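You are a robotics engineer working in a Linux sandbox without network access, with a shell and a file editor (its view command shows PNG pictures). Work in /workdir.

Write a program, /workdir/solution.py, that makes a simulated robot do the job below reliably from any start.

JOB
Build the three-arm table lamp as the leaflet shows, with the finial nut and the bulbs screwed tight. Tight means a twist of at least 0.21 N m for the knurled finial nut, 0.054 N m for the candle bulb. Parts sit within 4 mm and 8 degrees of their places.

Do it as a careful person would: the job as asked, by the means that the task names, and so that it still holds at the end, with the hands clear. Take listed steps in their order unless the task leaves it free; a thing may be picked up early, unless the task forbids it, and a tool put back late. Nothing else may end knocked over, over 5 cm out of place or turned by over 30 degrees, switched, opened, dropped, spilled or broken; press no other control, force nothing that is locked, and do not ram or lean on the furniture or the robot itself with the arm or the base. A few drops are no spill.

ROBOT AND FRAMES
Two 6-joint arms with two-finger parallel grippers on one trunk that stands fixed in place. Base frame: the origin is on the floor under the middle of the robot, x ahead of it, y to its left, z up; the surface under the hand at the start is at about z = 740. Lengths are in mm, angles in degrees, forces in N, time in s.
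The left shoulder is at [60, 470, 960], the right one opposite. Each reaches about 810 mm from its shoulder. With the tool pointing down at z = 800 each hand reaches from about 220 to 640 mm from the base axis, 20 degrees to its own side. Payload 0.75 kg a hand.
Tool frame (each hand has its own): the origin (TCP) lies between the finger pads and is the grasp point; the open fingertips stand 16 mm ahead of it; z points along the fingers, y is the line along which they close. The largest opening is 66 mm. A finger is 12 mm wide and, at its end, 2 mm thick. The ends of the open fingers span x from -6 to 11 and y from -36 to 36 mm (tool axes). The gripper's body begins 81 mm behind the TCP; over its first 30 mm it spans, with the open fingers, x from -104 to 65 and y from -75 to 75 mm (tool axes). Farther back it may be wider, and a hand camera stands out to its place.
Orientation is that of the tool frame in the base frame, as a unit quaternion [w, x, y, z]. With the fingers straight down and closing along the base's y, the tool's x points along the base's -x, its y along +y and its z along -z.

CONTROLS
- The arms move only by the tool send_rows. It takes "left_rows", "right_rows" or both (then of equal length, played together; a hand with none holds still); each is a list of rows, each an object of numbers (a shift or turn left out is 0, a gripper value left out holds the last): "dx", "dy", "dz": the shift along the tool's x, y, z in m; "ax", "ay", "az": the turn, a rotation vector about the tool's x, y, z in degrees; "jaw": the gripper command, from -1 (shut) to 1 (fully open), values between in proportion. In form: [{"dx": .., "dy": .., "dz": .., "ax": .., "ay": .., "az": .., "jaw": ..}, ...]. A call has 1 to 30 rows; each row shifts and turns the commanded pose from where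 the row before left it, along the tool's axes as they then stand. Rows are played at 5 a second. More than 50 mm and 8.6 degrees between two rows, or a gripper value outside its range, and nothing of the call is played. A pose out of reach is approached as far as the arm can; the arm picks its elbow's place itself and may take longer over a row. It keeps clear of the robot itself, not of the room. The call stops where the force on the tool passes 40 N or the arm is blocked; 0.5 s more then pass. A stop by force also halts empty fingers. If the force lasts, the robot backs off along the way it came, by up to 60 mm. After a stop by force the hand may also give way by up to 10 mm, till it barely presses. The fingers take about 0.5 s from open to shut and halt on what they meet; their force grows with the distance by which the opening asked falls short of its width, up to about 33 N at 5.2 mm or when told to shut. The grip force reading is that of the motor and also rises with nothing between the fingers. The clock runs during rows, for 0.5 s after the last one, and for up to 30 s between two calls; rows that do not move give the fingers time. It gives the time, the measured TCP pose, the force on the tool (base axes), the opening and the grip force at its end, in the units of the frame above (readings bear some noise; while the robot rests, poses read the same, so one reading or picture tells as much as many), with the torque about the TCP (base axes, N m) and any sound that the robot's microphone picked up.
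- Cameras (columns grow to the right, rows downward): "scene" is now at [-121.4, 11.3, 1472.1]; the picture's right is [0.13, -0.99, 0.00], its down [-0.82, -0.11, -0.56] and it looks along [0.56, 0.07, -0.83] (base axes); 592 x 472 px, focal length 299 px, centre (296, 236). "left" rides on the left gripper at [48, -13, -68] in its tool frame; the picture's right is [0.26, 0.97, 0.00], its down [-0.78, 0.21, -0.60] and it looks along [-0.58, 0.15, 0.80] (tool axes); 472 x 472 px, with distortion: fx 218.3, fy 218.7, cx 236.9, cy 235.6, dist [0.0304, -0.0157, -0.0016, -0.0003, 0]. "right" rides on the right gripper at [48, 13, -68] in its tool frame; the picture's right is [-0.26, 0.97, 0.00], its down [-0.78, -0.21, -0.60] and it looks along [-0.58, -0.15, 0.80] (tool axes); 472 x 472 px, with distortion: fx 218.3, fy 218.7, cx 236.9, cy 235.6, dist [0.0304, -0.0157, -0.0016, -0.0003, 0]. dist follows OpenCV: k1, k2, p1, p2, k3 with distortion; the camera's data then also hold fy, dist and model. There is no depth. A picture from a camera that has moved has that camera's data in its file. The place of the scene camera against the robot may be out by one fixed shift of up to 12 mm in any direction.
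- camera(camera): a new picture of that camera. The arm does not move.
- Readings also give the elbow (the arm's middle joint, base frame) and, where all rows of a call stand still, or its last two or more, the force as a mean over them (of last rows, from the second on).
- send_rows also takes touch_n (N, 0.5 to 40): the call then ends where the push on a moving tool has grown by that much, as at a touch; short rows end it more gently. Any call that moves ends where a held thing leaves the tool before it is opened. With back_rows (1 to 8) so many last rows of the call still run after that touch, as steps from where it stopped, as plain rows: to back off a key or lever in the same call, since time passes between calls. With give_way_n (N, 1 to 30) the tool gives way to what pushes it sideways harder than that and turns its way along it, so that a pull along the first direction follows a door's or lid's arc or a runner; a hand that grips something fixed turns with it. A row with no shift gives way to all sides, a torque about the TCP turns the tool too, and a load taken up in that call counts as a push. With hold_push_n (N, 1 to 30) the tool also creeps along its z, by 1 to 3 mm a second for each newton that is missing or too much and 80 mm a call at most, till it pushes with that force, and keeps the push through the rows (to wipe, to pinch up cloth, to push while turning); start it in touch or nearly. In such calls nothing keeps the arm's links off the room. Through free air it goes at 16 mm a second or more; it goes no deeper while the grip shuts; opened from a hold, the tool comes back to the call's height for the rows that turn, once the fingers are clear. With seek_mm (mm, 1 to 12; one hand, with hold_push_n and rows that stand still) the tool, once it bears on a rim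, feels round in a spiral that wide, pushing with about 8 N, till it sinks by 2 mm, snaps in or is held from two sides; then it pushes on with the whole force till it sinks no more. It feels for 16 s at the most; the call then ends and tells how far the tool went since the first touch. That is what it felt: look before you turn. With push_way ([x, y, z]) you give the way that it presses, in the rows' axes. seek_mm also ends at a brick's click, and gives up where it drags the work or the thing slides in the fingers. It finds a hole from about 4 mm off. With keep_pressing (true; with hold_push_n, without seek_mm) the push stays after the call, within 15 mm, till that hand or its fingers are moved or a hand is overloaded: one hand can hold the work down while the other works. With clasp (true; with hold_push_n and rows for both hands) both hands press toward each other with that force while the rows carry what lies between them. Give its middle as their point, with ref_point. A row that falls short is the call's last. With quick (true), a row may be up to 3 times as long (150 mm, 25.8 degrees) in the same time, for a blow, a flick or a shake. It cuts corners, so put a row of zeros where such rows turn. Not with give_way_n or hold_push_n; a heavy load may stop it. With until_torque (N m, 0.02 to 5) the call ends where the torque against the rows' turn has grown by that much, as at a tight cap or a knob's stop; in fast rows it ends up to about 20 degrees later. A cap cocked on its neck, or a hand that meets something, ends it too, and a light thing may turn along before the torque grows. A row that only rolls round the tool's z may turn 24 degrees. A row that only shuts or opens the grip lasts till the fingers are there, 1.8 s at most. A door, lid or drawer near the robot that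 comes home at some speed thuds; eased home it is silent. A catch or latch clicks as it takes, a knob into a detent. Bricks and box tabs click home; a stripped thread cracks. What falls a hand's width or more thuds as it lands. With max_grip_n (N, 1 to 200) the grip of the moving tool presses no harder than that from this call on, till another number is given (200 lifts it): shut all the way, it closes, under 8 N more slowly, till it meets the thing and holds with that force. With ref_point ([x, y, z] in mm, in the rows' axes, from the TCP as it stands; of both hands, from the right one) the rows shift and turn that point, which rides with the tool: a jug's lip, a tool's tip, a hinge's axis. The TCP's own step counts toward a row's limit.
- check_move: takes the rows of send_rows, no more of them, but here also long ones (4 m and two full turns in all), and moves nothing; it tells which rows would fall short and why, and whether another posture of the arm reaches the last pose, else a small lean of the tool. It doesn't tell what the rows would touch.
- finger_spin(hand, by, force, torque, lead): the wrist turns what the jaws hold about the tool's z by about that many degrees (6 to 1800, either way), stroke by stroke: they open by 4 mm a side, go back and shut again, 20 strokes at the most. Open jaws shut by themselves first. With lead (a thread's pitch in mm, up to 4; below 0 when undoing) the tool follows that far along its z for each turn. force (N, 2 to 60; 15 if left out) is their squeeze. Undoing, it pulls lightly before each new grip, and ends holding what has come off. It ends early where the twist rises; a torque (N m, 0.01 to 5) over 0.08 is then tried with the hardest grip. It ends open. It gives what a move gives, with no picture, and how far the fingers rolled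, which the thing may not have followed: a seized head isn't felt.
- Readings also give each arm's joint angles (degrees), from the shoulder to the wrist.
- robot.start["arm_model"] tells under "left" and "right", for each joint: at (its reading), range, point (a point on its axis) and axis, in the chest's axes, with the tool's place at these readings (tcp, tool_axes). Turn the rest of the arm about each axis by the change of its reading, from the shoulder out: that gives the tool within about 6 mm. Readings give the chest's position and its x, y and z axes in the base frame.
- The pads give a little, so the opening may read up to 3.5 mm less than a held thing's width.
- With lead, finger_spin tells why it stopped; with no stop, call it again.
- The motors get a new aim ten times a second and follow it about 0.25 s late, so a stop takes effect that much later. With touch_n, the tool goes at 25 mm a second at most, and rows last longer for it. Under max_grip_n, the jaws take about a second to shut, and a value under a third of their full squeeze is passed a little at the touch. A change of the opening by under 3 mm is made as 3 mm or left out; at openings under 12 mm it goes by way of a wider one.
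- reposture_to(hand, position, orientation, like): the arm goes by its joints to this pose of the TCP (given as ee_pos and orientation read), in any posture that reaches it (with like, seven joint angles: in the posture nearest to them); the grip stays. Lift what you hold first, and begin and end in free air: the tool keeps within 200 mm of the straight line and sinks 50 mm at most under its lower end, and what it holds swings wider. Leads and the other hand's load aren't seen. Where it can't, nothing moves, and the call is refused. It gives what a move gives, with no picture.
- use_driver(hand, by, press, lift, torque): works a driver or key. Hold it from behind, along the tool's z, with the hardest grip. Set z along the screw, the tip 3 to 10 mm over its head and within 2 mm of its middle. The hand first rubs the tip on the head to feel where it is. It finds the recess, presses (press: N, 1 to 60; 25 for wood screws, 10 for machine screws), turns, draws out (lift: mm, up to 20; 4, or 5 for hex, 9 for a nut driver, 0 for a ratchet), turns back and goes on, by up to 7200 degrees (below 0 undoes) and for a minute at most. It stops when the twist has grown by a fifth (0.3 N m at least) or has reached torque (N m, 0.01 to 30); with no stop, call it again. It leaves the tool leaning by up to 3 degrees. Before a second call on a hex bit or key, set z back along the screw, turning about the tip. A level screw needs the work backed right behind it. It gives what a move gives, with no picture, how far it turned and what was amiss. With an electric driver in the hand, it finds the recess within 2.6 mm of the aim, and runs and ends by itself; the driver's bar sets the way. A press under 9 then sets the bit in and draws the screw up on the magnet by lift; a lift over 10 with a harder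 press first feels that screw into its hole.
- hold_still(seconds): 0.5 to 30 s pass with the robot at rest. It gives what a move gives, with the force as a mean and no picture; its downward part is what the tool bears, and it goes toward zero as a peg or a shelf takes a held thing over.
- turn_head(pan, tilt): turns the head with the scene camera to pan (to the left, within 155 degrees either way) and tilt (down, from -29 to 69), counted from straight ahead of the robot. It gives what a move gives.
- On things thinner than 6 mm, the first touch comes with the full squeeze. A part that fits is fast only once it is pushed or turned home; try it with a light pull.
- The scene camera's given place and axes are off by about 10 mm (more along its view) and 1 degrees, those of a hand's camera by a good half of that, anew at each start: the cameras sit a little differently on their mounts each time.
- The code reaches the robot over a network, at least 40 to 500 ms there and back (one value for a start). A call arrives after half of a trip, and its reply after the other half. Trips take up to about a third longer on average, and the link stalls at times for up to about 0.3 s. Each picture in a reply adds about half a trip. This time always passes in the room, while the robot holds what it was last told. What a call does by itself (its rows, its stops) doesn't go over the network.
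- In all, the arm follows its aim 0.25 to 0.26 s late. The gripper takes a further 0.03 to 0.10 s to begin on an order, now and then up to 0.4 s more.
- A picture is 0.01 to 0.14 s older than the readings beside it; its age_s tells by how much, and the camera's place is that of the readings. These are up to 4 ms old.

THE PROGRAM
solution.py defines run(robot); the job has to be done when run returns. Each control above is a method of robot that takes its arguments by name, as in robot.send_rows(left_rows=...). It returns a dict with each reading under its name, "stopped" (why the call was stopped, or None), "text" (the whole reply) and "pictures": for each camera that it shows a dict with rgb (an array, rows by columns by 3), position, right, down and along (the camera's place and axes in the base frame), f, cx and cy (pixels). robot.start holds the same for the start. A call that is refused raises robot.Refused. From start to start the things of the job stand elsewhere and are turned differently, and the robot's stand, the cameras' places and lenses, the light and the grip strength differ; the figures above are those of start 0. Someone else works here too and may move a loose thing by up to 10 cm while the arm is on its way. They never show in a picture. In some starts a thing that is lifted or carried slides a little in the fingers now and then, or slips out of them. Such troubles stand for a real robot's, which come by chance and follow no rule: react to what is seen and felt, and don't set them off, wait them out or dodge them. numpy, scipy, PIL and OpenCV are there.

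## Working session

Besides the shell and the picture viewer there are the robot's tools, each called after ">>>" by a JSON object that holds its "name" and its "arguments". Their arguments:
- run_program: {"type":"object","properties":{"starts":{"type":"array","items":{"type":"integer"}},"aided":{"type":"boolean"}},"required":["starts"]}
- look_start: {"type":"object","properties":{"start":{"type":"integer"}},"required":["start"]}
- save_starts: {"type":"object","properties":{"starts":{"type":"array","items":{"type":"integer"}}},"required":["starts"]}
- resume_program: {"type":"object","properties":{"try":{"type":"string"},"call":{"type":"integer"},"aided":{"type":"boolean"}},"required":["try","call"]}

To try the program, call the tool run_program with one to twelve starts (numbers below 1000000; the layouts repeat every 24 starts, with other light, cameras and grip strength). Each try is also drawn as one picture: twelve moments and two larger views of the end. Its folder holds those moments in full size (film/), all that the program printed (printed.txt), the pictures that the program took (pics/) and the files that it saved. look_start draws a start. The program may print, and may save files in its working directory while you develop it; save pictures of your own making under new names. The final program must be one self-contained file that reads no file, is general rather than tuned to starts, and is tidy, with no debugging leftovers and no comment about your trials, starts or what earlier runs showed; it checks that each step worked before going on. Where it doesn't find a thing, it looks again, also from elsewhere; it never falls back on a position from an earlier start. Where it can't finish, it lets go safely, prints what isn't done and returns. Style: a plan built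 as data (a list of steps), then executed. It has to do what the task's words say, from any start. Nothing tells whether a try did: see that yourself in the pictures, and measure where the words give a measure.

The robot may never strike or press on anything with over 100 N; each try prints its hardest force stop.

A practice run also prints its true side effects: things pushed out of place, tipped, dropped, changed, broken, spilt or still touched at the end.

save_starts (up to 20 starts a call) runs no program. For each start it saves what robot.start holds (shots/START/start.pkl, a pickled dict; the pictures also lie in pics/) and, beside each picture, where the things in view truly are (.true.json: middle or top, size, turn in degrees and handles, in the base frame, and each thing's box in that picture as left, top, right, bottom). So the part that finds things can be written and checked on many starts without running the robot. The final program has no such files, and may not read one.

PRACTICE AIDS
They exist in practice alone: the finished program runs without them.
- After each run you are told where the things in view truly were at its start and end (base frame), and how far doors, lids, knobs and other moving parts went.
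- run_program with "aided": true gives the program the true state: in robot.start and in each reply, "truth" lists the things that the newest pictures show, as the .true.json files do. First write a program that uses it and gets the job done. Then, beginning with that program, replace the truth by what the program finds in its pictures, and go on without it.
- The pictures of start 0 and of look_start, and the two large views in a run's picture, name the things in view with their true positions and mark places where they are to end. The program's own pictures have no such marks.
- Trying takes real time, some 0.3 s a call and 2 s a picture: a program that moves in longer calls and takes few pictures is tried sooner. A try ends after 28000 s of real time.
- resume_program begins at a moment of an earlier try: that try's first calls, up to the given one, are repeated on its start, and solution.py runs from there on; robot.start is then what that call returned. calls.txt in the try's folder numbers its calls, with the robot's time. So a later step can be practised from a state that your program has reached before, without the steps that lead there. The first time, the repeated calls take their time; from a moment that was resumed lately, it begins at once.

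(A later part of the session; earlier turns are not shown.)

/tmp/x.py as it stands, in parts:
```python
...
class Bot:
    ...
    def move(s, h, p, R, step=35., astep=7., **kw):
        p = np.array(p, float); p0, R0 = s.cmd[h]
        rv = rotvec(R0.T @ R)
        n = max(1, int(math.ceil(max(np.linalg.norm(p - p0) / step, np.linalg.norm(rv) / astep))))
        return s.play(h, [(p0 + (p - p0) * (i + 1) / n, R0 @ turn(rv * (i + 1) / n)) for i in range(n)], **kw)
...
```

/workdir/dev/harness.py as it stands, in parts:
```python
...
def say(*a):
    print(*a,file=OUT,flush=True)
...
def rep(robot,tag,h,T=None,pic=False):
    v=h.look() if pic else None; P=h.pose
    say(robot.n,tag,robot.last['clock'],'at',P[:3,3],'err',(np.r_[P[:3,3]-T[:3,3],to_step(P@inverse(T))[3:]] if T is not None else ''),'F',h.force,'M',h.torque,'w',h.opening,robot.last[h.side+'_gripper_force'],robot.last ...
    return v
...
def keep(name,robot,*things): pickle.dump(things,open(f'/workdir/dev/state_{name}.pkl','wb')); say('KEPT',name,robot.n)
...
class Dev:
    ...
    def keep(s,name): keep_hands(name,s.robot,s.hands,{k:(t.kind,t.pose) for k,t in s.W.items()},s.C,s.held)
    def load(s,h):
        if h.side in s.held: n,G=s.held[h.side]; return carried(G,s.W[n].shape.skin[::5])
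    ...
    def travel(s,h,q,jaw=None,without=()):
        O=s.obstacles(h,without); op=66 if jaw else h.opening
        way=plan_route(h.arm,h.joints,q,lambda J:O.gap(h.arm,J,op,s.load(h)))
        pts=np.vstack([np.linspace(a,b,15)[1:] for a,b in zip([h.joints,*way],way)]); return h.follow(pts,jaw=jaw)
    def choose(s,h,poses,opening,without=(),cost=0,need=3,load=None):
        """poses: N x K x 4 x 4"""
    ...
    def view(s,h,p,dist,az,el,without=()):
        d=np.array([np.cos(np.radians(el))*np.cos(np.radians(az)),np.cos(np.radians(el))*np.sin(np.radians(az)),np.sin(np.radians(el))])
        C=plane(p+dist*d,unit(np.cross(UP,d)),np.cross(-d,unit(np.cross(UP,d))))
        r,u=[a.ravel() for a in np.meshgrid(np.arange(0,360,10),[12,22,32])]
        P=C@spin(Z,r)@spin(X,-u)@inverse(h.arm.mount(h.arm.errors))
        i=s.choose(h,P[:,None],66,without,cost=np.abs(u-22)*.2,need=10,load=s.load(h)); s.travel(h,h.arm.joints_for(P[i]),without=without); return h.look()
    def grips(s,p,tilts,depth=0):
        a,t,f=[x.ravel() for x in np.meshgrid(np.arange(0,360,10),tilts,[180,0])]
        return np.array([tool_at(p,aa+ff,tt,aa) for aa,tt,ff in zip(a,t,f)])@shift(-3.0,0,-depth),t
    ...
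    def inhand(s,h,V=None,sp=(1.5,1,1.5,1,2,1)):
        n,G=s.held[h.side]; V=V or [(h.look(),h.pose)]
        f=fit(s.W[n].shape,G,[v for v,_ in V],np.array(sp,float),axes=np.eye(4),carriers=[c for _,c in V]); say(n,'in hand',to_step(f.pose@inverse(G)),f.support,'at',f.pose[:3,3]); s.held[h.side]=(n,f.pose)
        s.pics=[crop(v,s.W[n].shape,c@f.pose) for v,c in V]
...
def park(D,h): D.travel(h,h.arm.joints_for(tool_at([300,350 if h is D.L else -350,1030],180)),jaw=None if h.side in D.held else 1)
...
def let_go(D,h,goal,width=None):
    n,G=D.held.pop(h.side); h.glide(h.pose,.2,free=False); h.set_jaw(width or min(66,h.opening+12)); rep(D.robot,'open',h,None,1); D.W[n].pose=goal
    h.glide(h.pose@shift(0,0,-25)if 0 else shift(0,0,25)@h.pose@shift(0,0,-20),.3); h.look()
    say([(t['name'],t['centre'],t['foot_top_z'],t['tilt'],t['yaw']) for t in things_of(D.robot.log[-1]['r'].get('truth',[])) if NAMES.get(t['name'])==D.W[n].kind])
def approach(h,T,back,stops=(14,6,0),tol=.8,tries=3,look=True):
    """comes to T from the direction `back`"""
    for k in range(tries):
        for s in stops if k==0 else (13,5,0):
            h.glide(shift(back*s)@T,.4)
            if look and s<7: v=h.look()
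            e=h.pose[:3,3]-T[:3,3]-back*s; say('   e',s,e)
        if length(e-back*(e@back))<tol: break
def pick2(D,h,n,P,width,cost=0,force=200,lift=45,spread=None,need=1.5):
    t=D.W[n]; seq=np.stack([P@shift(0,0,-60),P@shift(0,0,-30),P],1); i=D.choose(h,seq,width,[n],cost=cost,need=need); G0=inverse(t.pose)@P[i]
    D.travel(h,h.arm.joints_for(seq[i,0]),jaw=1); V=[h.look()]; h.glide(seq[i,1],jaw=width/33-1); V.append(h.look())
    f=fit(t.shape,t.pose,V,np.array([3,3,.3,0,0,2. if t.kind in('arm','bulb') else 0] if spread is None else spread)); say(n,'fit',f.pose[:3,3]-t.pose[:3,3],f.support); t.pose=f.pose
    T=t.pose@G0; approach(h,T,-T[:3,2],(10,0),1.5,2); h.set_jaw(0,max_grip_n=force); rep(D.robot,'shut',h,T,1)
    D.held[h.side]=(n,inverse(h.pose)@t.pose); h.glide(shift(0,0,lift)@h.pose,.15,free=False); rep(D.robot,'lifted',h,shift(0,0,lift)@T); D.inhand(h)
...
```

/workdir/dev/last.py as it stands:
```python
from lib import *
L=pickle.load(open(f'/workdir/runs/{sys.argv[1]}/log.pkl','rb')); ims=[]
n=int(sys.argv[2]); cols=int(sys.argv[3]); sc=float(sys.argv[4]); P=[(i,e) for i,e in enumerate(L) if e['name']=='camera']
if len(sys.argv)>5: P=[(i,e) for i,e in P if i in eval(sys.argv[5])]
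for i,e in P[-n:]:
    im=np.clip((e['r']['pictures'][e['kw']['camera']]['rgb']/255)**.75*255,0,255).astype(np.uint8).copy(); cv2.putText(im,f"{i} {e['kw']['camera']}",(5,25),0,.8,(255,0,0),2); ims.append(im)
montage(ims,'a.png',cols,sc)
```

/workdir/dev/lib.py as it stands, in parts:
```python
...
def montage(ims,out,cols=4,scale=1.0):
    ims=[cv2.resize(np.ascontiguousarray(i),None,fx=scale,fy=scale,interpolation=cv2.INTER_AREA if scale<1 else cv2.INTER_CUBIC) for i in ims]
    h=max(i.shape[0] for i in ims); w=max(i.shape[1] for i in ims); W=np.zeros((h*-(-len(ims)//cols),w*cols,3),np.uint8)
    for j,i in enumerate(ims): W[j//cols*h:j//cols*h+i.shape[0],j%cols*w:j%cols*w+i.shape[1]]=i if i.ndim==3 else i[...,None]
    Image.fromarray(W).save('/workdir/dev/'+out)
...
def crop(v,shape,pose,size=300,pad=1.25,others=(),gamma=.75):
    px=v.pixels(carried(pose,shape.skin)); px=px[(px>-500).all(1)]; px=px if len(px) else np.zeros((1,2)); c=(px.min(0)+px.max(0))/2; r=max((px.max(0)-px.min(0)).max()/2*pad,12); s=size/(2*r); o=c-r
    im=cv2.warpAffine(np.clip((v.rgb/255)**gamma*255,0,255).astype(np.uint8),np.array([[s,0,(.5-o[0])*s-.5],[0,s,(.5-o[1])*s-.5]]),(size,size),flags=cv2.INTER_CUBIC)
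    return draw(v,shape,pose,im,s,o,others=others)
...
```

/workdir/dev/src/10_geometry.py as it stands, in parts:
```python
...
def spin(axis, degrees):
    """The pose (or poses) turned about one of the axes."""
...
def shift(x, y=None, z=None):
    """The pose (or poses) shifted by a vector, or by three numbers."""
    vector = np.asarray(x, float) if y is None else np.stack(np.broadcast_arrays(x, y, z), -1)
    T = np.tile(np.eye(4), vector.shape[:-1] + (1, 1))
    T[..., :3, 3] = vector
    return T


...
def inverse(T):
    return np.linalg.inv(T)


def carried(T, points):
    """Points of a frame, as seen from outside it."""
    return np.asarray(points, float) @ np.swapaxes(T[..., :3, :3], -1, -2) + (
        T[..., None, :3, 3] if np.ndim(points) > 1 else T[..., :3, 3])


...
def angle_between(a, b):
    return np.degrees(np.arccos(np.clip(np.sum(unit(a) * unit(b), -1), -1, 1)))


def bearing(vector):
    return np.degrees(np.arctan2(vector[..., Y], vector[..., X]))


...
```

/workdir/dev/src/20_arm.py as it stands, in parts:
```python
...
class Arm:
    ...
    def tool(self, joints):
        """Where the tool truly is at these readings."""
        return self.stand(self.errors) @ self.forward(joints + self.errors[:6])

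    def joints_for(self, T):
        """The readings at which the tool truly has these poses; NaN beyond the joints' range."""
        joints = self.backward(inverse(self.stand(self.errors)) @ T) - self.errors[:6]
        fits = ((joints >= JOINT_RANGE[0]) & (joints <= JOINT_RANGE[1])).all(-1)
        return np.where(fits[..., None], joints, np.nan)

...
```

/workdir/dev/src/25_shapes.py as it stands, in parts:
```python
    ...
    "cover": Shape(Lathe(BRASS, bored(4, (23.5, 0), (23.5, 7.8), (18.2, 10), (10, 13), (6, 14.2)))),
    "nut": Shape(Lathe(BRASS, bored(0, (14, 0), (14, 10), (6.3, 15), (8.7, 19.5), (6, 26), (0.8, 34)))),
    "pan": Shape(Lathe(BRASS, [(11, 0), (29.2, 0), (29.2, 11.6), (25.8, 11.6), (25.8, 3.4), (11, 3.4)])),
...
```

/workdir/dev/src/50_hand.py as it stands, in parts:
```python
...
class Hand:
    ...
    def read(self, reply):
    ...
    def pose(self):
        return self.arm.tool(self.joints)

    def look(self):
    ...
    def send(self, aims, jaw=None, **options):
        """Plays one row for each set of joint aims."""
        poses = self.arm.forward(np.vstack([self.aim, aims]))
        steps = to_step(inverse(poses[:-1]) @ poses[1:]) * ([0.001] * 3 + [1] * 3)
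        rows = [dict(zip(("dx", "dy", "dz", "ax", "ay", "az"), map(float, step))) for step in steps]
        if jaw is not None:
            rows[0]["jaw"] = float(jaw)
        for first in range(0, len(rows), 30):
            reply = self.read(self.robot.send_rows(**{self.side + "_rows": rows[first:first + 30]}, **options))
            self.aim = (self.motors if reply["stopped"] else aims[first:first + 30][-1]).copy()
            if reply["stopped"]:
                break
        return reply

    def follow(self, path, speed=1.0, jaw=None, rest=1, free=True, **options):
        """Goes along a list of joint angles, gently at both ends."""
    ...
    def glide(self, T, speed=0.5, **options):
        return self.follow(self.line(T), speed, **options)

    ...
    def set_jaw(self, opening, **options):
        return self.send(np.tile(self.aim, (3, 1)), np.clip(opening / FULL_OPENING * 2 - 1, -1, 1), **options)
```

```bash
cd /workdir; cut -c1-210 runs/027_start0/out.txt | grep -v '^   e'; cd dev; python last.py 027_start0 8 4 0.6
```

```text
ok [ True False  True False  True False  True False] [ -86.56   92.68  -92.32   86.92  -97.92   81.34 -103.05   76.23] [  36.2  -143.34   41.12 -138.23   49.28 -129.8    62.12 -116.56]
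chose (np.float64(21.21452974509653), np.int64(0), np.float64(1.6000003814697266)) [ 28.98  39.15  79.16   3.98  65.43 -59.28]
arm1 fit [-0.14 -0.71 -0.1 ] 0.48062028105455235
10 shut 370.3 at [ 478.55 -213.31  811.77] err [ 0.27  1.46 -0.03  0.21 -0.17  0.39] F [1.4 1.1 3.5] M [-0.22  0.13  0.02] w 11.0 33.1 None {}
11 lifted 375.1 at [ 477.47 -214.71  852.09] err [-0.8   0.06 -4.71  0.13  0.32  0.18] F [ 1.3  1.  -4.4] M [ 0.11 -0.12 -0.07] w 11.0 33.0 None {}
arm1 in hand [0.09 0.04 0.37 0.25 0.05 0.05] 0.4670409082835869 at [ 3.57  0.3  16.92]
chose (np.float64(6.0243936841762435), np.int64(47), np.float64(12.0)) [ 47.32  35.37  92.07 116.18  30.53 -74.22]
measure held [-0.15  0.15  0.05 -0.01  0.03  0.  ] 0.29 [0.21 0.11 0.2  0.25 0.28 0.16] target [-0.16 -0.07  0.15 -0.06  1.85  0.56] 0.28
measure held [-0.05 -0.02  0.06 -0.07  0.09 -0.02] 0.23 [0.18 0.11 0.23 0.19 0.33 0.14] target [-0.05  0.06 -0.32  0.01  0.   -0.26] 0.27
23 hover 395.2 at [ 440.28 -121.18  917.04] err [-1.55  0.52 -2.11  0.16  0.16  0.18] F [2.6 2.7 0.6] M [-0.12  0.11  0.02] w 11.0 33.1 None {}
25 try 399.9 at [ 442.17 -121.18  913.54] err [ 0.21  0.49 -1.41  0.12 -0.34 -0.07] F [0.2 0.3 1.7] M [-0.04  0.18  0.  ] w 11.0 33.2 None {}
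measure held [ 0.34 -0.09  0.81  0.    0.01  0.03] 0.3 [0.2  0.1  0.19 0.25 0.29 0.15] target [-0.51 -0.08 -0.06 -0.32  0.39  0.41] 0.29
measure held [-0.21  0.17 -0.31 -0.03  0.38 -0.08] 0.26 [0.19 0.1  0.24 0.19 0.32 0.13] target [ 0.03  0.29  0.03  0.    0.   -0.06] 0.27
34 hover 411.4 at [ 441.34 -121.85  918.72] err [-0.47  0.24  0.15  0.5  -0.13 -0.15] F [1.5 0.9 2.3] M [-0.03  0.15  0.04] w 11.0 32.4 None {}
36 try 416.0 at [ 442.37 -121.6   909.46] err [ 0.41  0.43 -4.91 -0.06  0.19  0.05] F [-1.5 -1.9  0.6] M [-0.06  0.12 -0.03] w 11.0 33.5 None {}
39 down 420.7 at [ 443.59 -121.39  894.56] err [ 0.84  0.39  0.97 -0.35  0.14 -0.03] F [-0.2 -0.9  5.7] M [-0.06  0.21  0.04] w 11.0 33.0 None {}
measure held [-0.23 -0.1  -0.62 -0.37 -0.2   0.33] 0.25 [0.2  0.13 0.33 0.24 0.34 0.18] target [ 0.4  -0.55  0.05  0.02  0.   -0.59] 0.21
[42.41 37.53 65.2   2.99 83.09 35.38]
45 turned 442.4 at [ 419.96 -110.63  896.18] err [-1.35  0.93  1.21 -0.17  0.42  0.57] F [-5.4 -5.6 -1.8] M [ 0.06 -0.14  0.01] w 11.0 33.2 None {}
48 open 447.3 at [ 418.9  -109.71  896.16] err  F [-2.8 -3.3 -0.1] M [ 0.1  -0.04 -0.04] w 22.0 0.1 None {}
[('lamp arm', [455.0, -48.0, 882.0], [839.0, 924.0], 4, 71.0), ('lamp arm', [370.0, -121.0, 881.0], [838.0, 924.0], 4, -169.0), ('lamp arm', [573.0, -262.0, 800.0], [759.0, 841.0], 2, -90.0)]
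KEPT m 50
ok [ True  True  True  True  True  True  True  True] [ -86.49   92.77  -91.54   87.72  -96.47   82.79 -101.04   78.25] [ -86.49   92.77  -91.54   87.72  -96.47   82.79 -101.04   78.25]
chose (np.float64(22.06301438952387), np.int64(1), np.float64(1.6000003814697266)) [ 23.68  58.36  41.89   4.04  83.5  115.43]
arm2 fit [1.84 0.67 0.28] 0.3957169581149792
59 shut 468.6 at [ 574.95 -219.53  812.  ] err [-0.31  0.81 -0.16  0.11 -0.11  0.  ] F [-5.8 -2.3  2.6] M [-0.13 -0.1   0.03] w 11.0 32.7 None {}
60 lifted 473.2 at [ 575.41 -220.88  852.2 ] err [ 0.15 -0.53 -4.96  0.09  0.36 -0.69] F [ 3.2  1.  -3.6] M [ 0.2  -0.14  0.  ] w 11.0 33.0 None {}
arm2 in hand [ 0.68 -0.2  -0.5  -0.18  0.52  0.3 ] 0.4379227665971811 at [ 4.93  0.16 15.9 ]
chose (np.float64(6.133346085591752), np.int64(45), np.float64(12.0)) [ 46.27  37.6   93.97 125.31  37.57 -64.68]
measure held [ 0.23 -0.21 -0.31 -0.03 -0.04  0.02] 0.29 [0.21 0.12 0.24 0.2  0.19 0.12] target [ 0.44  1.69  0.47  0.37 -1.26  0.69] 0.24
measure held [ 0.03  0.18 -0.05  0.    0.07 -0.09] 0.26 [0.21 0.13 0.32 0.18 0.24 0.12] target [-0.08  0.26 -0.26 -0.    0.    0.08] 0.22
72 hover 493.2 at [ 447.85 -125.74  918.58] err [-0.46 -0.35 -0.2   0.18  0.07 -0.27] F [-0.2 -0.7  0.5] M [-0.11  0.13  0.02] w 11.0 33.0 None {}
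74 try 497.8 at [ 448.57 -125.64  909.65] err [ 0.29 -0.19 -4.92 -0.05  0.22 -0.02] F [-3.3 -2.   0.8] M [ 0.03  0.14 -0.04] w 11.0 33.2 None {}
77 down 502.6 at [ 450.14 -124.78  894.64] err [ 1.99  1.01  0.86 -0.11 -0.   -0.27] F [2.2 1.2 9.4] M [-0.08  0.1   0.06] w 11.0 33.1 None {}
measure held [-0.26 -0.05  0.78  0.01  0.61 -0.03] 0.28 [0.29 0.22 0.44 0.22 0.31 0.18] target [ 0.65 -0.76 -0.8  -0.01  0.    0.43] 0.2
82 open 509.9 at [ 449.91 -124.92  894.45] err  F [0.6 0.3 1.7] M [-0.06  0.13  0.04] w 22.0 0.1 None {}
[('lamp arm', [455.0, -48.0, 882.0], [841.0, 923.0], 2, 71.0), ('lamp arm', [371.0, -121.0, 882.0], [841.0, 923.0], 2, -169.0), ('lamp arm', [477.0, -158.0, 882.0], [841.0, 924.0], 2, -49.0)]
KEPT n 85
```

```bash
cd /workdir; cat >> dev/harness.py <<'E'
def take(D,h,n,height,depth,tilts,width,**kw):
    P,tl=D.grips(carried(D.W[n].pose,[0,0,height]),tilts,depth); pick2(D,h,n,P,width,cost=tl*.3,**kw)
def stage(D,h,xy,width=None):
    n,G=D.held[h.side]; goal=shift(*xy,749.); yaws=np.arange(0,360,10)
    seq=np.array([[goal@spin(Z,y)@shift(0,0,z)@inverse(G) for z in (30,0)] for y in yaws]); i=D.choose(h,seq,h.opening+8,need=-1); goal=goal@spin(Z,yaws[i])
    D.travel(h,h.arm.joints_for(seq[i,0])); h.glide(shift(0,0,-4)@seq[i,1],.15,free=False); rep(D.robot,'down',h,seq[i,1]); goal=shift(((h.pose@G)[:3,3]-goal[:3,3])*[1,1,0])@goal; let_go(D,h,goal,width)
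def hover(D,h,goal,z,watch,without=()):
    n,G=D.held[h.side]; yaws=np.arange(0,360,10); o=D.hands[h is D.L]
    seq=np.array([[goal@spin(Z,y)@shift(0,0,q)@inverse(G) for q in (z+25,z,0)] for y in yaws]); i=D.choose(h,seq,h.opening+6,without,need=-.5); goal=goal@spin(Z,yaws[i])
    D.travel(h,h.arm.joints_for(seq[i,0]))
    if watch: D.view(o,carried(goal,[0,0,z]),*watch)
    return goal
def both(D,h):
    o=D.hands[h is D.L]; D.inhand(h,[(h.look(),h.pose),(o.look(),h.pose)])
E
cat > solution.py <<'E'
exec(open('/workdir/dev/harness.py').read())
def experiment(robot):
    D=Dev(robot,'n'); L,R=D.hands; F=shift(434.4,-109,749)
    take(D,R,'cover',5,13,[0,10],60,need=.5); pics=D.pics
    goal=hover(D,R,F@shift(0,0,135),30,(170,130,15),['foot','hub','arm0','arm1','arm2']); both(D,R); pics+=D.pics
    at=lambda z:goal@shift(0,0,z)@inverse(D.held['right'][1])
    R.glide(at(36),.4); R.glide(at(29),.4); rep(robot,'hover',R,at(29),1); R.glide(at(15),.12,free=False); rep(robot,'try',R,at(15),1); L.look()
    R.glide(at(-5),.12,free=False); rep(robot,'down',R,at(0),1); both(D,R); pics+=D.pics; say((R.pose@D.held['right'][1])[:3,3])
    let_go(D,R,goal); park(D,R); montage(pics,'b.png',5); D.keep('o')
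    take(D,L,'nut',5,13,[15,20,25,30],44,need=.5); pics+=D.pics
    stage(D,L,(350,20)); park(D,L); D.keep('p')
    take(D,R,'nut',5,13,[0],44,need=.5); pics+=D.pics
    goal=hover(D,R,F@shift(0,0,160),5,(150,130,10),['foot','cover']); both(D,R); pics+=D.pics
    R.glide(at(11),.4); R.glide(at(4),.4); rep(robot,'hover',R,at(4),1); both(D,R); pics+=D.pics; montage(pics,'b.png',6); D.keep('q')
E
```

```text
(no output)
```

>>> {"name": "resume_program", "arguments": {"try": "027_start0", "call": 241, "aided": true}}

```text
start 0: the program ran to its end; ended at 589 s after 33 calls; force stops 0; side effects: none; picture: runs/028_start0/film.png
truly, at the start (base frame, mm): lamp foot middle [513.0, -50.0, 829.0], turned -90.0 degrees; brass stem middle [365.0, -169.0, 767.0], turned 66.0 degrees; china bead middle [400.0, 21.0, 764.0], turned -114.0 degrees; lamp hub middle [423.0, 100.0, 762.0], turned -90.0 degrees; hub cover middle [373.0, -42.0, 756.0], turned -90.0 degrees; lamp arm middle [383.0, -262.0, 800.0], turned -90.0 degrees; drip pan middle [329.0, 180.0, 755.0], turned 77.0 degrees; candle sleeve middle [541.0, 77.0, 763.0], turned 12.0 degrees; tulip shade middle [408.0, 246.0, 783.0], turned 79.0 degrees; lamp arm middle [478.0, -262.0, 800.0], turned -90.0 degrees; drip pan middle [488.0, 188.0, 755.0], turned -90.0 degrees; candle sleeve middle [488.0, 91.0, 763.0], turned 56.0 degrees; tulip shade middle [380.0, 382.0, 774.0], turned -44.0 degrees; lamp arm middle [573.0, -262.0, 800.0], turned -90.0 degrees; drip pan middle [583.0, 188.0, 755.0], turned -90.0 degrees; candle sleeve middle [543.0, -159.0, 763.0], turned -45.0 degrees
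truly, at the end (base frame, mm): lamp foot middle [434.0, -109.0, 829.0], turned -83.0 degrees; brass stem middle [435.0, -109.0, 803.0], turned 170.0 degrees; china bead middle [434.0, -108.0, 836.0], turned 169.0 degrees; lamp hub middle [435.0, -109.0, 864.0], turned 71.0 degrees; hub cover middle [435.0, -109.0, 893.0], turned -79.0 degrees; lamp arm middle [455.0, -48.0, 882.0], turned 71.0 degrees; drip pan middle [329.0, 180.0, 755.0], turned 77.0 degrees; candle sleeve middle [541.0, 77.0, 763.0], turned 12.0 degrees; lamp arm middle [371.0, -122.0, 882.0], turned -169.0 degrees; drip pan middle [488.0, 188.0, 755.0], turned -90.0 degrees; candle sleeve middle [488.0, 91.0, 763.0], turned 56.0 degrees; tulip shade middle [380.0, 382.0, 774.0], turned -44.0 degrees; lamp arm middle [477.0, -158.0, 882.0], turned -49.0 degrees; drip pan middle [583.0, 188.0, 755.0], turned -90.0 degrees; candle sleeve middle [543.0, -159.0, 763.0], turned -45.0 degrees; tulip shade middle [551.0, 294.0, 783.0], turned 59.0 degrees
Traceback (most recent call last):
  File "<string>", line 23, in run
  File "solution.py", line 10, in experiment
    take(D,L,'nut',5,13,[15,20,25,30],44,need=.5); pics+=D.pics
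    ~~~~^^^^^^^^^^^^^^^^^^^^^^^^^^^^^^^^^^^^^^^^^
  File "<string>", line 197, in take
  File "<string>", line 159, in pick2
  File "<string>", line 90, in choose
<run_path>.Trouble: no pose
```

```bash
cd /workdir; cut -c1-230 runs/028_start0/out.txt | grep -v '^   e' | head -30
```

```text
chose (np.float64(26.79393943764523), np.int64(129), np.float64(0.9687176155588304)) [ 54.05  56.92  54.51  -3.61  79.62 -41.67]
cover fit [-0.49 -0.52  0.35] 0.47015472126501945
10 shut 540.4 at [371.05 -37.82 765.93] err [-0.56 -0.43 -0.7  -0.36  0.08  0.36] F [-2.9 -5.9  4.1] M [ 0.15 -0.02  0.02] w 45.3 33.0 None {}
11 lifted 545.2 at [370.38 -38.67 810.42] err [-1.23 -1.29 -1.21 -0.32  0.32  0.33] F [ 0.6 -0.2 -4.4] M [ 0.1  -0.17  0.04] w 45.3 33.2 None {}
cover in hand [ 0.03  0.4  -0.24 -0.74 -0.24 -0.1 ] 0.3984033718922091 at [ 1.79 -0.02 16.96]
chose (np.float64(1.3509857943425139), np.int64(28), np.float64(12.0)) [ 45.49  42.11  56.48  -6.02  89.43 -61.75]
chose (np.float64(6.12129682830251), np.int64(61), np.float64(12.0)) [  72.94   29.47   96.81 -110.64   36.37   35.86]
cover in hand [-0.17  0.12  0.24  0.15  0.09  0.04] 0.35410595272706136 at [ 1.65  0.06 17.2 ]
20 hover 564.1 at [ 433.29 -103.7   931.45] err [ 0.62  0.87  1.84  0.07  0.02 -0.01] F [6.5 7.4 0.9] M [-0.14  0.07 -0.03] w 45.3 32.8 None {}
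22 try 567.9 at [ 432.26 -105.08  910.18] err [-0.41 -0.51 -5.43  0.06  0.16  0.28] F [3.5 2.1 2.4] M [-0.14  0.1  -0.02] w 45.3 32.9 None {}
25 down 572.3 at [ 432.71 -104.82  902.34] err [ 0.04 -0.26  1.73  0.2  -0.76  0.39] F [-1.1 -0.6 12.7] M [-0.14  0.27  0.02] w 45.3 32.7 None {}
cover in hand [-0.35 -0.21  0.77 -0.03  0.21 -0.03] 0.2612160411021195 at [ 1.36 -0.14 17.96]
[ 434.87 -108.97  884.94]
30 open 578.9 at [ 432.58 -104.89  901.74] err  F [-0.8 -2.   4.6] M [0.05 0.03 0.02] w 57.2 0.1 None {}
[('hub cover', [435.0, -109.0, 893.0], [885.0, 900.0], 0, -79.0)]
KEPT o 33
Traceback (most recent call last):
  File "<string>", line 23, in run
  File "solution.py", line 10, in experiment
    take(D,L,'nut',5,13,[15,20,25,30],44,need=.5); pics+=D.pics
    ~~~~^^^^^^^^^^^^^^^^^^^^^^^^^^^^^^^^^^^^^^^^^
  File "<string>", line 197, in take
  File "<string>", line 159, in pick2
  File "<string>", line 90, in choose
<run_path>.Trouble: no pose
```

View /workdir/dev/b.png

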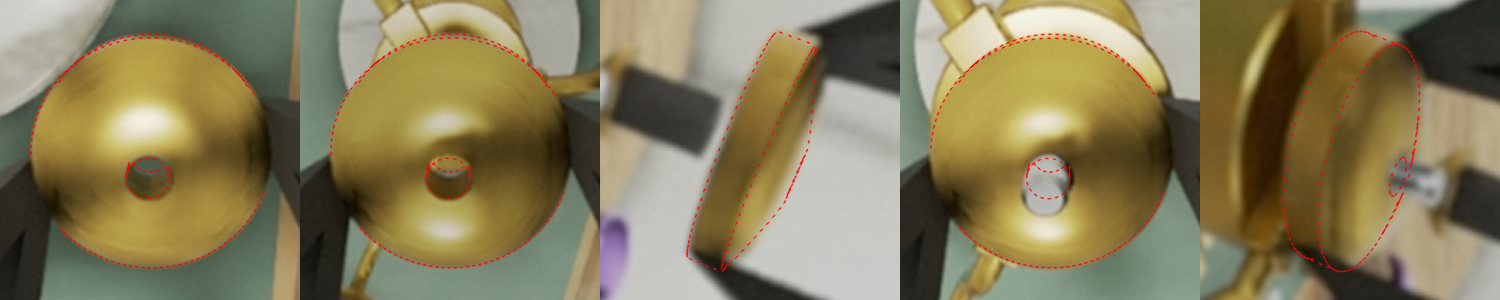

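```bash
cd /workdir; cat > solution.py <<'E'
exec(open('/workdir/dev/harness.py').read())
def experiment(robot):
    D=Dev(robot,'o'); L,R=D.hands; F=shift(434.7,-109,749)
    take(D,L,'nut',7,13,[15,20,25,30],44,need=.3); pics=D.pics
    stage(D,L,(350,20)); park(D,L); D.keep('p')
    take(D,R,'nut',5,13,[0],44,need=.5); pics+=D.pics
    goal=hover(D,R,F@shift(0,0,160),5,(150,130,10),['foot','cover']); both(D,R); pics+=D.pics
    at=lambda z:goal@shift(0,0,z)@inverse(D.held['right'][1])
    R.glide(at(11),.4); R.glide(at(4),.4); rep(robot,'hover',R,at(4),1); both(D,R); pics+=D.pics; montage(pics,'b.png',6); D.keep('q')
E
cd dev; python - <<'E'
exec(open('harness.py').read())
import io
OUT=sys.stdout
class R: start=pickle.load(open('/workdir/shots/0/start.pkl','rb'))
D=Dev(R,'o'); h=D.L
P,tl=D.grips(carried(D.W['nut'].pose,[0,0,7]),[15,20,25,30],13); seq=np.stack([P@shift(0,0,-60),P@shift(0,0,-30),P],1); print(D.choose(h,seq,44,['nut'],need=.3))
E
```

```text
chose (np.float64(22.56631810443819), np.int64(73), np.float64(2.3599237064407816)) [  40.33   65.68   38.96  -17.66   60.23 -135.29]
73
```

>>> {"name": "resume_program", "arguments": {"try": "028_start0", "call": 274, "aided": true}}

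```text
start 0: the program ran to its end; ended at 680 s after 40 calls; force stops 0; side effects: lamp finial is still touched; picture: runs/029_start0/film.png
truly, at the start (base frame, mm): lamp foot middle [513.0, -50.0, 829.0], turned -90.0 degrees; brass stem middle [365.0, -169.0, 767.0], turned 66.0 degrees; china bead middle [400.0, 21.0, 764.0], turned -114.0 degrees; lamp hub middle [423.0, 100.0, 762.0], turned -90.0 degrees; hub cover middle [373.0, -42.0, 756.0], turned -90.0 degrees; lamp arm middle [383.0, -262.0, 800.0], turned -90.0 degrees; drip pan middle [329.0, 180.0, 755.0], turned 77.0 degrees; candle sleeve middle [541.0, 77.0, 763.0], turned 12.0 degrees; tulip shade middle [408.0, 246.0, 783.0], turned 79.0 degrees; lamp arm middle [478.0, -262.0, 800.0], turned -90.0 degrees; drip pan middle [488.0, 188.0, 755.0], turned -90.0 degrees; candle sleeve middle [488.0, 91.0, 763.0], turned 56.0 degrees; tulip shade middle [380.0, 382.0, 774.0], turned -44.0 degrees; lamp arm middle [573.0, -262.0, 800.0], turned -90.0 degrees; drip pan middle [583.0, 188.0, 755.0], turned -90.0 degrees; candle sleeve middle [543.0, -159.0, 763.0], turned -45.0 degrees
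truly, at the end (base frame, mm): lamp foot middle [434.0, -109.0, 829.0], turned -83.0 degrees; brass stem middle [435.0, -109.0, 803.0], turned 170.0 degrees; china bead middle [434.0, -108.0, 836.0], turned 169.0 degrees; lamp hub middle [435.0, -109.0, 864.0], turned 71.0 degrees; hub cover middle [435.0, -109.0, 893.0], turned -79.0 degrees; lamp arm middle [456.0, -48.0, 882.0], turned 71.0 degrees; drip pan middle [329.0, 180.0, 755.0], turned 77.0 degrees; candle sleeve middle [541.0, 77.0, 763.0], turned 12.0 degrees; tulip shade middle [408.0, 246.0, 783.0], turned 79.0 degrees; lamp arm middle [371.0, -122.0, 882.0], turned -169.0 degrees; candle sleeve middle [488.0, 91.0, 763.0], turned 56.0 degrees; tulip shade middle [380.0, 382.0, 774.0], turned -44.0 degrees; lamp arm middle [478.0, -158.0, 882.0], turned -49.0 degrees; drip pan middle [583.0, 188.0, 755.0], turned -90.0 degrees; candle sleeve middle [543.0, -159.0, 763.0], turned -45.0 degrees; tulip shade middle [551.0, 294.0, 783.0], turned 59.0 degrees
```

```bash
cd /workdir; cut -c1-200 runs/029_start0/out.txt | grep -v '^   e' | head -30
```

```text
chose (np.float64(28.56631810443819), np.int64(73), np.float64(2.3599237064407816)) [  40.33   65.68   38.96  -17.66   60.23 -135.29]
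nut fit [0.13 1.05 0.01] 0.18382904249046317
9 shut 606.8 at [588.25 100.48 765.98] err [ 2.08 -0.67 -1.22 -0.04 -0.24 -0.04] F [ 4.2 -3.1  4.4] M [0.09 0.11 0.09] w 27.1 33.1 None {}
10 lifted 611.5 at [587.13 102.08 805.73] err [ 0.97  0.94 -6.48  0.64  0.36 -0.25] F [ 2.2 -2.1 -3.5] M [-0.04 -0.13 -0.04] w 27.1 32.4 None {}
nut in hand [ 1.28  0.56 -0.74 -0.3  -0.59 -0.05] 0.28780531015223487 at [ 0.09 -0.02 16.97]
chose (np.float64(26.646654426199568), np.int64(6), np.float64(-0.029578171887806093)) [ 65.39  62.62  45.96 -19.88  83.88 -52.21]
13 down 621.6 at [347.34  16.06 767.52] err [ 0.31  1.41  2.69 -0.08 -0.4   0.39] F [-4.6  8.3 10.9] M [0.13 0.18 0.05] w 27.1 33.2 None {}
16 open 626.2 at [346.89  15.11 765.65] err  F [ 1.4 -4.3  4.5] M [0.16 0.17 0.08] w 38.9 0.0 None {}
[]
KEPT p 19
chose (np.float64(26.417942677245613), np.int64(62), np.float64(1.7000000000003865)) [ 56.42  59.49  48.58   3.59  75.73 108.49]
nut fit [-0.52 -2.14  0.11] 0.3393046057585547
28 shut 654.4 at [350.9   17.02 765.62] err [-0.9   0.05 -1.49 -0.1  -0.04  0.03] F [ 0.7 -0.1  6. ] M [-0.07  0.04  0.04] w 26.6 33.2 None {}
29 lifted 659.1 at [350.68  15.25 805.  ] err [-1.12 -1.72 -7.11 -0.14  0.15 -0.4 ] F [ 0.8  2.5 -3.4] M [ 0.13 -0.13 -0.01] w 26.6 32.9 None {}
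nut in hand [ 0.43 -0.19 -0.21 -0.07 -1.08 -0.01] 0.2901848256813814 at [ 2.53  0.49 16.33]
chose (np.float64(2.0391261013250936), np.int64(6), np.float64(12.0)) [40.64 37.22 59.83  4.79 86.76 92.49]
chose (np.float64(6.245804918853613), np.int64(58), np.float64(12.0)) [  69.28   30.23   94.27 -114.13   28.6    66.68]
nut in hand [-0.3  -0.37 -0.15  0.26 -1.83 -0.01] 0.2208289484738504 at [ 1.71  0.05 16.26]
38 hover 677.1 at [ 438.52 -109.88  931.04] err [ 2.28  1.1   1.88  0.16 -0.24  0.13] F [-6.3 -6.3 -2. ] M [ 0.12 -0.08 -0.05] w 26.6 33.0 None {}
nut in hand [-0.25  0.01  0.43 -0.21  0.03 -0.01] 0.20721431693688389 at [ 1.47  0.12 16.68]
KEPT q 40
```

View /workdir/dev/b.png

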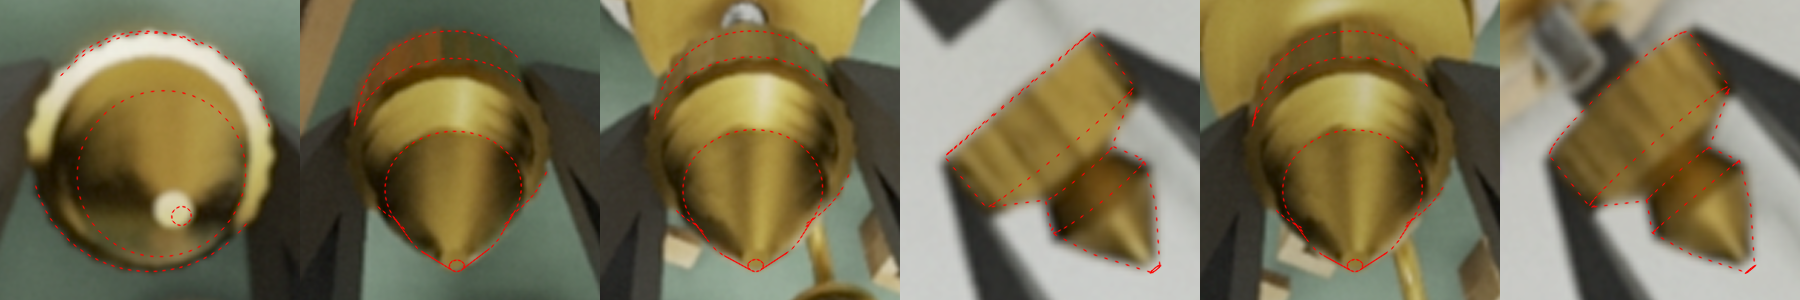

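```bash
cd /workdir; sed -i 's/bored(0, (14, 0), (14, 10), (6.3, 15), (8.7, 19.5), (6, 26), (0.8, 34))/bored(0, (14, 0), (14, 10), (11.8, 10), (6.3, 15), (8.7, 19.5), (6.5, 24.5), (1.8, 32))/' dev/src/25_shapes.py
cat >> dev/harness.py <<'E'
def watch(D,o,n,tag,P,pics,sp=(2,2,2,2,2,0)):
    v=o.look(); S=D.W[n].shape; f=fit(S,P,[v],np.array(sp,float)); say('   seen',tag,f.pose[:3,3],'tilt',round(float(angle_between(f.pose[:3,2],UP)),1),round(f.support,2)); pics.append(crop(v,S,f.pose,200,1.6)); return f.pose
def twist(h,C,deg,down=0,speed=.6,**kw):
    """turns clockwise about the vertical through C"""
    s=np.linspace(0,1,int(abs(deg)/4)+2)[1:]; return h.follow(h.arm.joints_for(shift(C)@shift(0*s,0*s,-down*s)@spin(Z,-deg*s)@shift(-np.array(C))@h.pose),speed,free=False,**kw)
E
cat > solution.py <<'E'
exec(open('/workdir/dev/harness.py').read())
def experiment(robot):
    D=Dev(robot,'q'); L,R=D.hands; F=shift(434.7,-109,749); pics=[]; C=F[:3,3]
    G=D.held['right'][1]; N=lambda:R.pose@G
    goal=F@shift(0,0,160)@spin(Z,bearing(N()[:3,0])-200); at=lambda z:goal@shift(0,0,z)@inverse(G)
    twist(R,C,-200,-14); R.look(); approach(R,at(4),UP,(6,0)); watch(D,L,'nut','hover',N(),pics)
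    R.glide(at(-7),.08,free=False); rep(robot,'touch',R,at(0),1); say(N()[:3,3]); watch(D,L,'nut','touch',N(),pics)
    for k in range(4):
        twist(R,C,60,1); rep(robot,'turned',R,None,1); say(N()[:3,3]); P=watch(D,L,'nut',k,N(),pics)
    R.set_jaw(36); rep(robot,'open',R,None,1); P=watch(D,L,'nut','open',P,pics); D.keep('r')
    for k in range(4):
        r=robot.finger_spin(hand='right',by=360,force=15,lead=1.25); R.read(r); R.aim=R.motors.copy(); rep(robot,'spin',R,None,1); say(r['text'][:400]); P=watch(D,L,'nut','spin',P,pics); montage(pics,'b.png',6)
E
```

```text
(no output)
```

>>> {"name": "resume_program", "arguments": {"try": "029_start0", "call": 314, "aided": true}}

```text
start 0: the program ran to its end; ended at 746 s after 30 calls; force stops 0; side effects: lamp finial is still touched; picture: runs/030_start0/film.png
truly, at the start (base frame, mm): lamp foot middle [513.0, -50.0, 829.0], turned -90.0 degrees; brass stem middle [365.0, -169.0, 767.0], turned 66.0 degrees; china bead middle [400.0, 21.0, 764.0], turned -114.0 degrees; lamp hub middle [423.0, 100.0, 762.0], turned -90.0 degrees; hub cover middle [373.0, -42.0, 756.0], turned -90.0 degrees; lamp arm middle [383.0, -262.0, 800.0], turned -90.0 degrees; drip pan middle [329.0, 180.0, 755.0], turned 77.0 degrees; candle sleeve middle [541.0, 77.0, 763.0], turned 12.0 degrees; tulip shade middle [408.0, 246.0, 783.0], turned 79.0 degrees; lamp arm middle [478.0, -262.0, 800.0], turned -90.0 degrees; drip pan middle [488.0, 188.0, 755.0], turned -90.0 degrees; candle sleeve middle [488.0, 91.0, 763.0], turned 56.0 degrees; tulip shade middle [380.0, 382.0, 774.0], turned -44.0 degrees; lamp arm middle [573.0, -262.0, 800.0], turned -90.0 degrees; drip pan middle [583.0, 188.0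, 755.0], turned -90.0 degrees; candle sleeve middle [543.0, -159.0, 763.0], turned -45.0 degrees
truly, at the end (base frame, mm): lamp foot middle [434.0, -109.0, 829.0], turned -83.0 degrees; brass stem middle [435.0, -109.0, 803.0], turned 170.0 degrees; china bead middle [435.0, -109.0, 836.0], turned 168.0 degrees; lamp hub middle [435.0, -109.0, 864.0], turned 71.0 degrees; hub cover middle [434.0, -109.0, 893.0], turned -79.0 degrees; lamp arm middle [456.0, -48.0, 882.0], turned 71.0 degrees; drip pan middle [329.0, 180.0, 755.0], turned 77.0 degrees; candle sleeve middle [541.0, 77.0, 763.0], turned 12.0 degrees; tulip shade middle [408.0, 246.0, 783.0], turned 79.0 degrees; lamp arm middle [371.0, -122.0, 882.0], turned -169.0 degrees; drip pan middle [488.0, 188.0, 755.0], turned -90.0 degrees; candle sleeve middle [488.0, 91.0, 763.0], turned 56.0 degrees; tulip shade middle [380.0, 382.0, 774.0], turned -44.0 degrees; lamp arm middle [477.0, -158.0, 882.0], turned -49.0 degrees; drip pan middle [583.0, 188.0, 755.0], turned -90.0 degrees; candle sleeve middle [543.0, -159.0, 763.0], turned -45.0 degrees
Traceback (most recent call last):
  File "<string>", line 23, in run
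  File "solution.py", line 9, in experiment
    twist(R,C,60,1); rep(robot,'turned',R,None,1); say(N()[:3,3]); P=watch(D,L,'nut',k,N(),pics)
    ~~~~~^^^^^^^^^^
  File "<string>", line 214, in twist
  File "/workdir/dev/src/50_hand.py", line 75, in follow
    raise Trouble("out of reach")
<run_path>.Trouble: out of reach
```

```bash
cd /workdir; cut -c1-200 runs/030_start0/out.txt | head -30; cd dev; python - <<'E'
from lib import *
L=pickle.load(open('/workdir/runs/030_start0/log.pkl','rb'))
for e in L:
    if e['name']=='send_rows': print(e['r']['right_joint angles'],e['r']['text'][:100].replace('\n',' '))
E
```

```text
   e 6 [-1.1  -0.06 -1.62]
   e 0 [-0.38 -0.79 -0.2 ]
   e 13 [-0.41  0.89 -0.22]
   e 5 [2.06 0.01 2.6 ]
   e 0 [-1.04  0.3  -1.5 ]
   e 13 [-0.65  0.65 -2.52]
   e 5 [ 0.41 -1.12  0.84]
   e 0 [1.11 0.6  1.79]
   seen hover [ 436.69 -108.45  915.43] tilt 1.3 0.21
20 touch 723.3 at [ 434.31 -106.92  923.12] err [ 0.29 -0.09 -2.47  0.21 -0.32  0.05] F [ 2.9  2.5 12.6] M [-0.25  0.19  0.06] w 26.6 32.5 None {}
[ 435.08 -109.03  906.53]
   seen touch [ 435.97 -108.83  907.41] tilt 2.6 0.23
23 turned 730.1 at [ 436.05 -107.08  922.74] err  F [-3.5 -3.9  1.6] M [ 0.4  -0.21  0.28] w 26.6 32.6 None {}
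[ 434.71 -108.77  906.13]
   seen 0 [ 435.64 -108.97  906.63] tilt 2.0 0.08
26 turned 737.0 at [ 436.85 -109.27  922.29] err  F [9.8 8.9 0.8] M [-0.21  0.1   0.07] w 26.6 33.2 None {}
[ 434.76 -108.89  905.68]
   seen 1 [ 433.99 -108.55  906.63] tilt 0.7 0.13
29 turned 743.6 at [ 435.68 -111.14  922.06] err  F [10.1  8.4  0.1] M [-0.22  0.27  0.07] w 26.6 33.2 None {}
[ 435.03 -109.08  905.46]
   seen 2 [ 435.9  -109.31  906.79] tilt 2.6 0.26
Traceback (most recent call last):
  File "<string>", line 23, in run
  File "solution.py", line 9, in experiment
    twist(R,C,60,1); rep(robot,'turned',R,None,1); say(N()[:3,3]); P=watch(D,L,'nut',k,N(),pics)
    ~~~~~^^^^^^^^^^
  File "<string>", line 214, in twist
  File "/workdir/dev/src/50_hand.py", line 75, in follow
    raise Trouble("out of reach")
<run_path>.Trouble: out of reach
[42.2, 40.6, 0.0, 51.7, 2.8, 94.3, -22.3] clock: 686.5 left_ee_pos: [362.0, -75.2, 948.2] left_orientation: [0.566, 0.636, 0.516, 0.095] left_
[42.9, 36.1, 0.0, 58.8, 0.8, 89.0, -104.5] clock: 692.3 left_ee_pos: [361.6, -75.5, 948.2] left_orientation: [0.566, 0.636, 0.516, 0.095] left_
[42.7, 38.4, 0.0, 56.3, 1.2, 90.5, -65.3] clock: 698.3 left_ee_pos: [361.4, -75.7, 947.9] left_orientation: [0.566, 0.636, 0.515, 0.095] left_
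[42.6, 38.3, 0.0, 57.3, 1.3, 89.2, -64.8] clock: 701.4 left_ee_pos: [361.4, -75.7, 947.7] left_orientation: [0.566, 0.637, 0.515, 0.094] left_
[42.7, 38.0, 0.0, 55.4, 1.3, 91.1, -65.1] clock: 704.5 left_ee_pos: [361.6, -75.7, 947.6] left_orientation: [0.566, 0.637, 0.515, 0.094] left_
[42.4, 38.3, 0.0, 55.8, 1.2, 90.3, -65.3] clock: 706.8 left_ee_pos: [361.5, -75.7, 947.5] left_orientation: [0.566, 0.637, 0.515, 0.095] left_
[42.6, 38.3, 0.0, 57.6, 1.3, 88.9, -65.2] clock: 709.9 left_ee_pos: [361.5, -75.8, 947.3] left_orientation: [0.566, 0.637, 0.515, 0.095] left_
[42.6, 38.4, 0.0, 55.0, 1.3, 91.6, -65.2] clock: 713.0 left_ee_pos: [361.4, -75.8, 947.2] left_orientation: [0.566, 0.637, 0.515, 0.095] left_
[42.4, 38.3, 0.0, 56.3, 1.4, 90.4, -65.4] clock: 715.3 left_ee_pos: [361.4, -75.8, 947.1] left_orientation: [0.566, 0.637, 0.515, 0.095] left_
[42.5, 38.6, 0.0, 56.5, 1.3, 89.6, -65.3] clock: 718.5 left_ee_pos: [361.2, -76.0, 946.7] left_orientation: [0.566, 0.637, 0.515, 0.095] left_
[42.6, 38.2, 0.0, 58.7, 1.2, 87.5, -65.1] clock: 723.3 left_ee_pos: [361.1, -76.0, 946.5] left_orientation: [0.566, 0.637, 0.515, 0.095] left_
[41.7, 40.0, 0.0, 55.6, 3.0, 90.4, -8.3] clock: 730.1 left_ee_pos: [371.1, -70.3, 946.3] left_orientation: [0.565, 0.627, 0.528, 0.094] left_
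[40.6, 39.1, 0.0, 57.2, 5.4, 88.9, 50.2] clock: 737.0 left_ee_pos: [359.9, -76.6, 946.3] left_orientation: [0.565, 0.638, 0.515, 0.094] left_
[40.4, 36.4, 0.0, 62.0, 5.9, 84.3, 109.6] clock: 743.6 left_ee_pos: [360.2, -76.7, 946.4] left_orientation: [0.565, 0.638, 0.515, 0.094] left_
```

```bash
cd /workdir; cat >> dev/harness.py <<'E'
def nudge(h,point,move):
    """moves a point of the tool frame sideways by the wrist alone"""
    q=h.joints; P=carried(h.arm.tool(q+np.vstack([np.zeros(6),np.eye(6)[3:5]*.1])),point); J=((P[1:]-P[0])/.1).T[:2]
    d=np.zeros(6); d[3:5]=np.linalg.solve(J.T@J+.05*np.eye(2),J.T@move[:2]); way=np.where(np.abs(d)>.03,np.sign(d),h.way); d[np.abs(d)<=.03]=0
    aim=h.aim+d+(way-h.way)*h.drag; h.way=way; h.send(np.array([aim,aim])); h.sag=h.aim-h.joints-way*h.drag
def spun(robot,h,**kw):
    r=robot.finger_spin(hand=h.side,**kw); h.read(r); h.aim=h.motors.copy(); rep(robot,'spin',h,None,1); say({k:v for k,v in r.items() if 'joint' in k and h.side in k})
E
cat > solution.py <<'E'
exec(open('/workdir/dev/harness.py').read())
def experiment(robot):
    D=Dev(robot,'q'); L,R=D.hands; F=shift(434.7,-109,749); pics=[]; C=F[:3,3]
    G=D.held['right'][1]; N=lambda:R.pose@G
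    L.glide(L.pose@shift(0,0,-70),.8); twist(R,C,-200,-14); R.look()
    goal=F@shift(0,0,160)@spin(Z,bearing(N()[:3,0])); at=lambda z:goal@shift(0,0,z)@inverse(G)
    R.glide(at(12),.4); R.look(); R.glide(at(5),.4); R.look()
    for off in [(2,0),(2,0),(0,2),(0,2),(-1,-1),(-1,-1),(0,0),(0,0)]:
        e=C+[*off,0]-N()[:3,3]; nudge(R,G[:3,3],e); a=N()[:3,3]-C-[*off,0]; R.look(); say('nudge',e[:2],'motor',a[:2],'cam',(N()[:3,3]-C-[*off,0])[:2],N()[2,3])
    R.glide(shift(0,0,903-N()[2,3])@R.pose,.08,free=False); rep(robot,'touch',R,None,1); say(N()[:3,3]); watch(D,L,'nut','touch',N(),pics)
    for k in range(2):
        twist(R,C,110,2); rep(robot,'turned',R,None,1); say(N()[:3,3]); P=watch(D,L,'nut',k,N(),pics)
    R.set_jaw(36); rep(robot,'open',R,None,1); P=watch(D,L,'nut','open',P,pics); D.keep('r')
    for k in range(6):
        spun(robot,R,by=360,force=15,lead=1.25); P=watch(D,L,'nut','spin',P,pics); montage(pics,'b.png',6)
E
```

```text
(no output)
```

>>> {"name": "resume_program", "arguments": {"try": "029_start0", "call": 314, "aided": true}}

```text
start 0: the program ran to its end; ended at 1090 s after 56 calls; force stops 0; side effects: none; picture: runs/031_start0/film.png
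truly, at the start (base frame, mm): lamp foot middle [513.0, -50.0, 829.0], turned -90.0 degrees; brass stem middle [365.0, -169.0, 767.0], turned 66.0 degrees; china bead middle [400.0, 21.0, 764.0], turned -114.0 degrees; lamp hub middle [423.0, 100.0, 762.0], turned -90.0 degrees; hub cover middle [373.0, -42.0, 756.0], turned -90.0 degrees; lamp arm middle [383.0, -262.0, 800.0], turned -90.0 degrees; drip pan middle [329.0, 180.0, 755.0], turned 77.0 degrees; candle sleeve middle [541.0, 77.0, 763.0], turned 12.0 degrees; tulip shade middle [408.0, 246.0, 783.0], turned 79.0 degrees; lamp arm middle [478.0, -262.0, 800.0], turned -90.0 degrees; drip pan middle [488.0, 188.0, 755.0], turned -90.0 degrees; candle sleeve middle [488.0, 91.0, 763.0], turned 56.0 degrees; tulip shade middle [380.0, 382.0, 774.0], turned -44.0 degrees; lamp arm middle [573.0, -262.0, 800.0], turned -90.0 degrees; drip pan middle [583.0, 188.0, 755.0], turned -90.0 degrees; candle sleeve middle [543.0, -159.0, 763.0], turned -45.0 degrees
truly, at the end (base frame, mm): lamp foot middle [434.0, -111.0, 829.0], turned -85.0 degrees; brass stem middle [435.0, -111.0, 803.0], turned 168.0 degrees; china bead middle [434.0, -111.0, 836.0], turned 166.0 degrees; lamp hub middle [435.0, -111.0, 864.0], turned 68.0 degrees; hub cover middle [434.0, -111.0, 892.0], turned -120.0 degrees; lamp arm middle [459.0, -51.0, 884.0], turned 68.0 degrees; drip pan middle [329.0, 180.0, 755.0], turned 77.0 degrees; tulip shade middle [408.0, 246.0, 783.0], turned 79.0 degrees; lamp arm middle [371.0, -119.0, 883.0], turned -172.0 degrees; drip pan middle [488.0, 188.0, 755.0], turned -90.0 degrees; candle sleeve middle [488.0, 91.0, 763.0], turned 56.0 degrees; tulip shade middle [380.0, 382.0, 774.0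], turned -44.0 degrees; lamp arm middle [474.0, -162.0, 883.0], turned -53.0 degrees; drip pan middle [583.0, 188.0, 755.0], turned -90.0 degrees; candle sleeve middle [543.0, -159.0, 763.0], turned -45.0 degrees; tulip shade middle [551.0, 294.0, 783.0], turned 59.0 degrees
```

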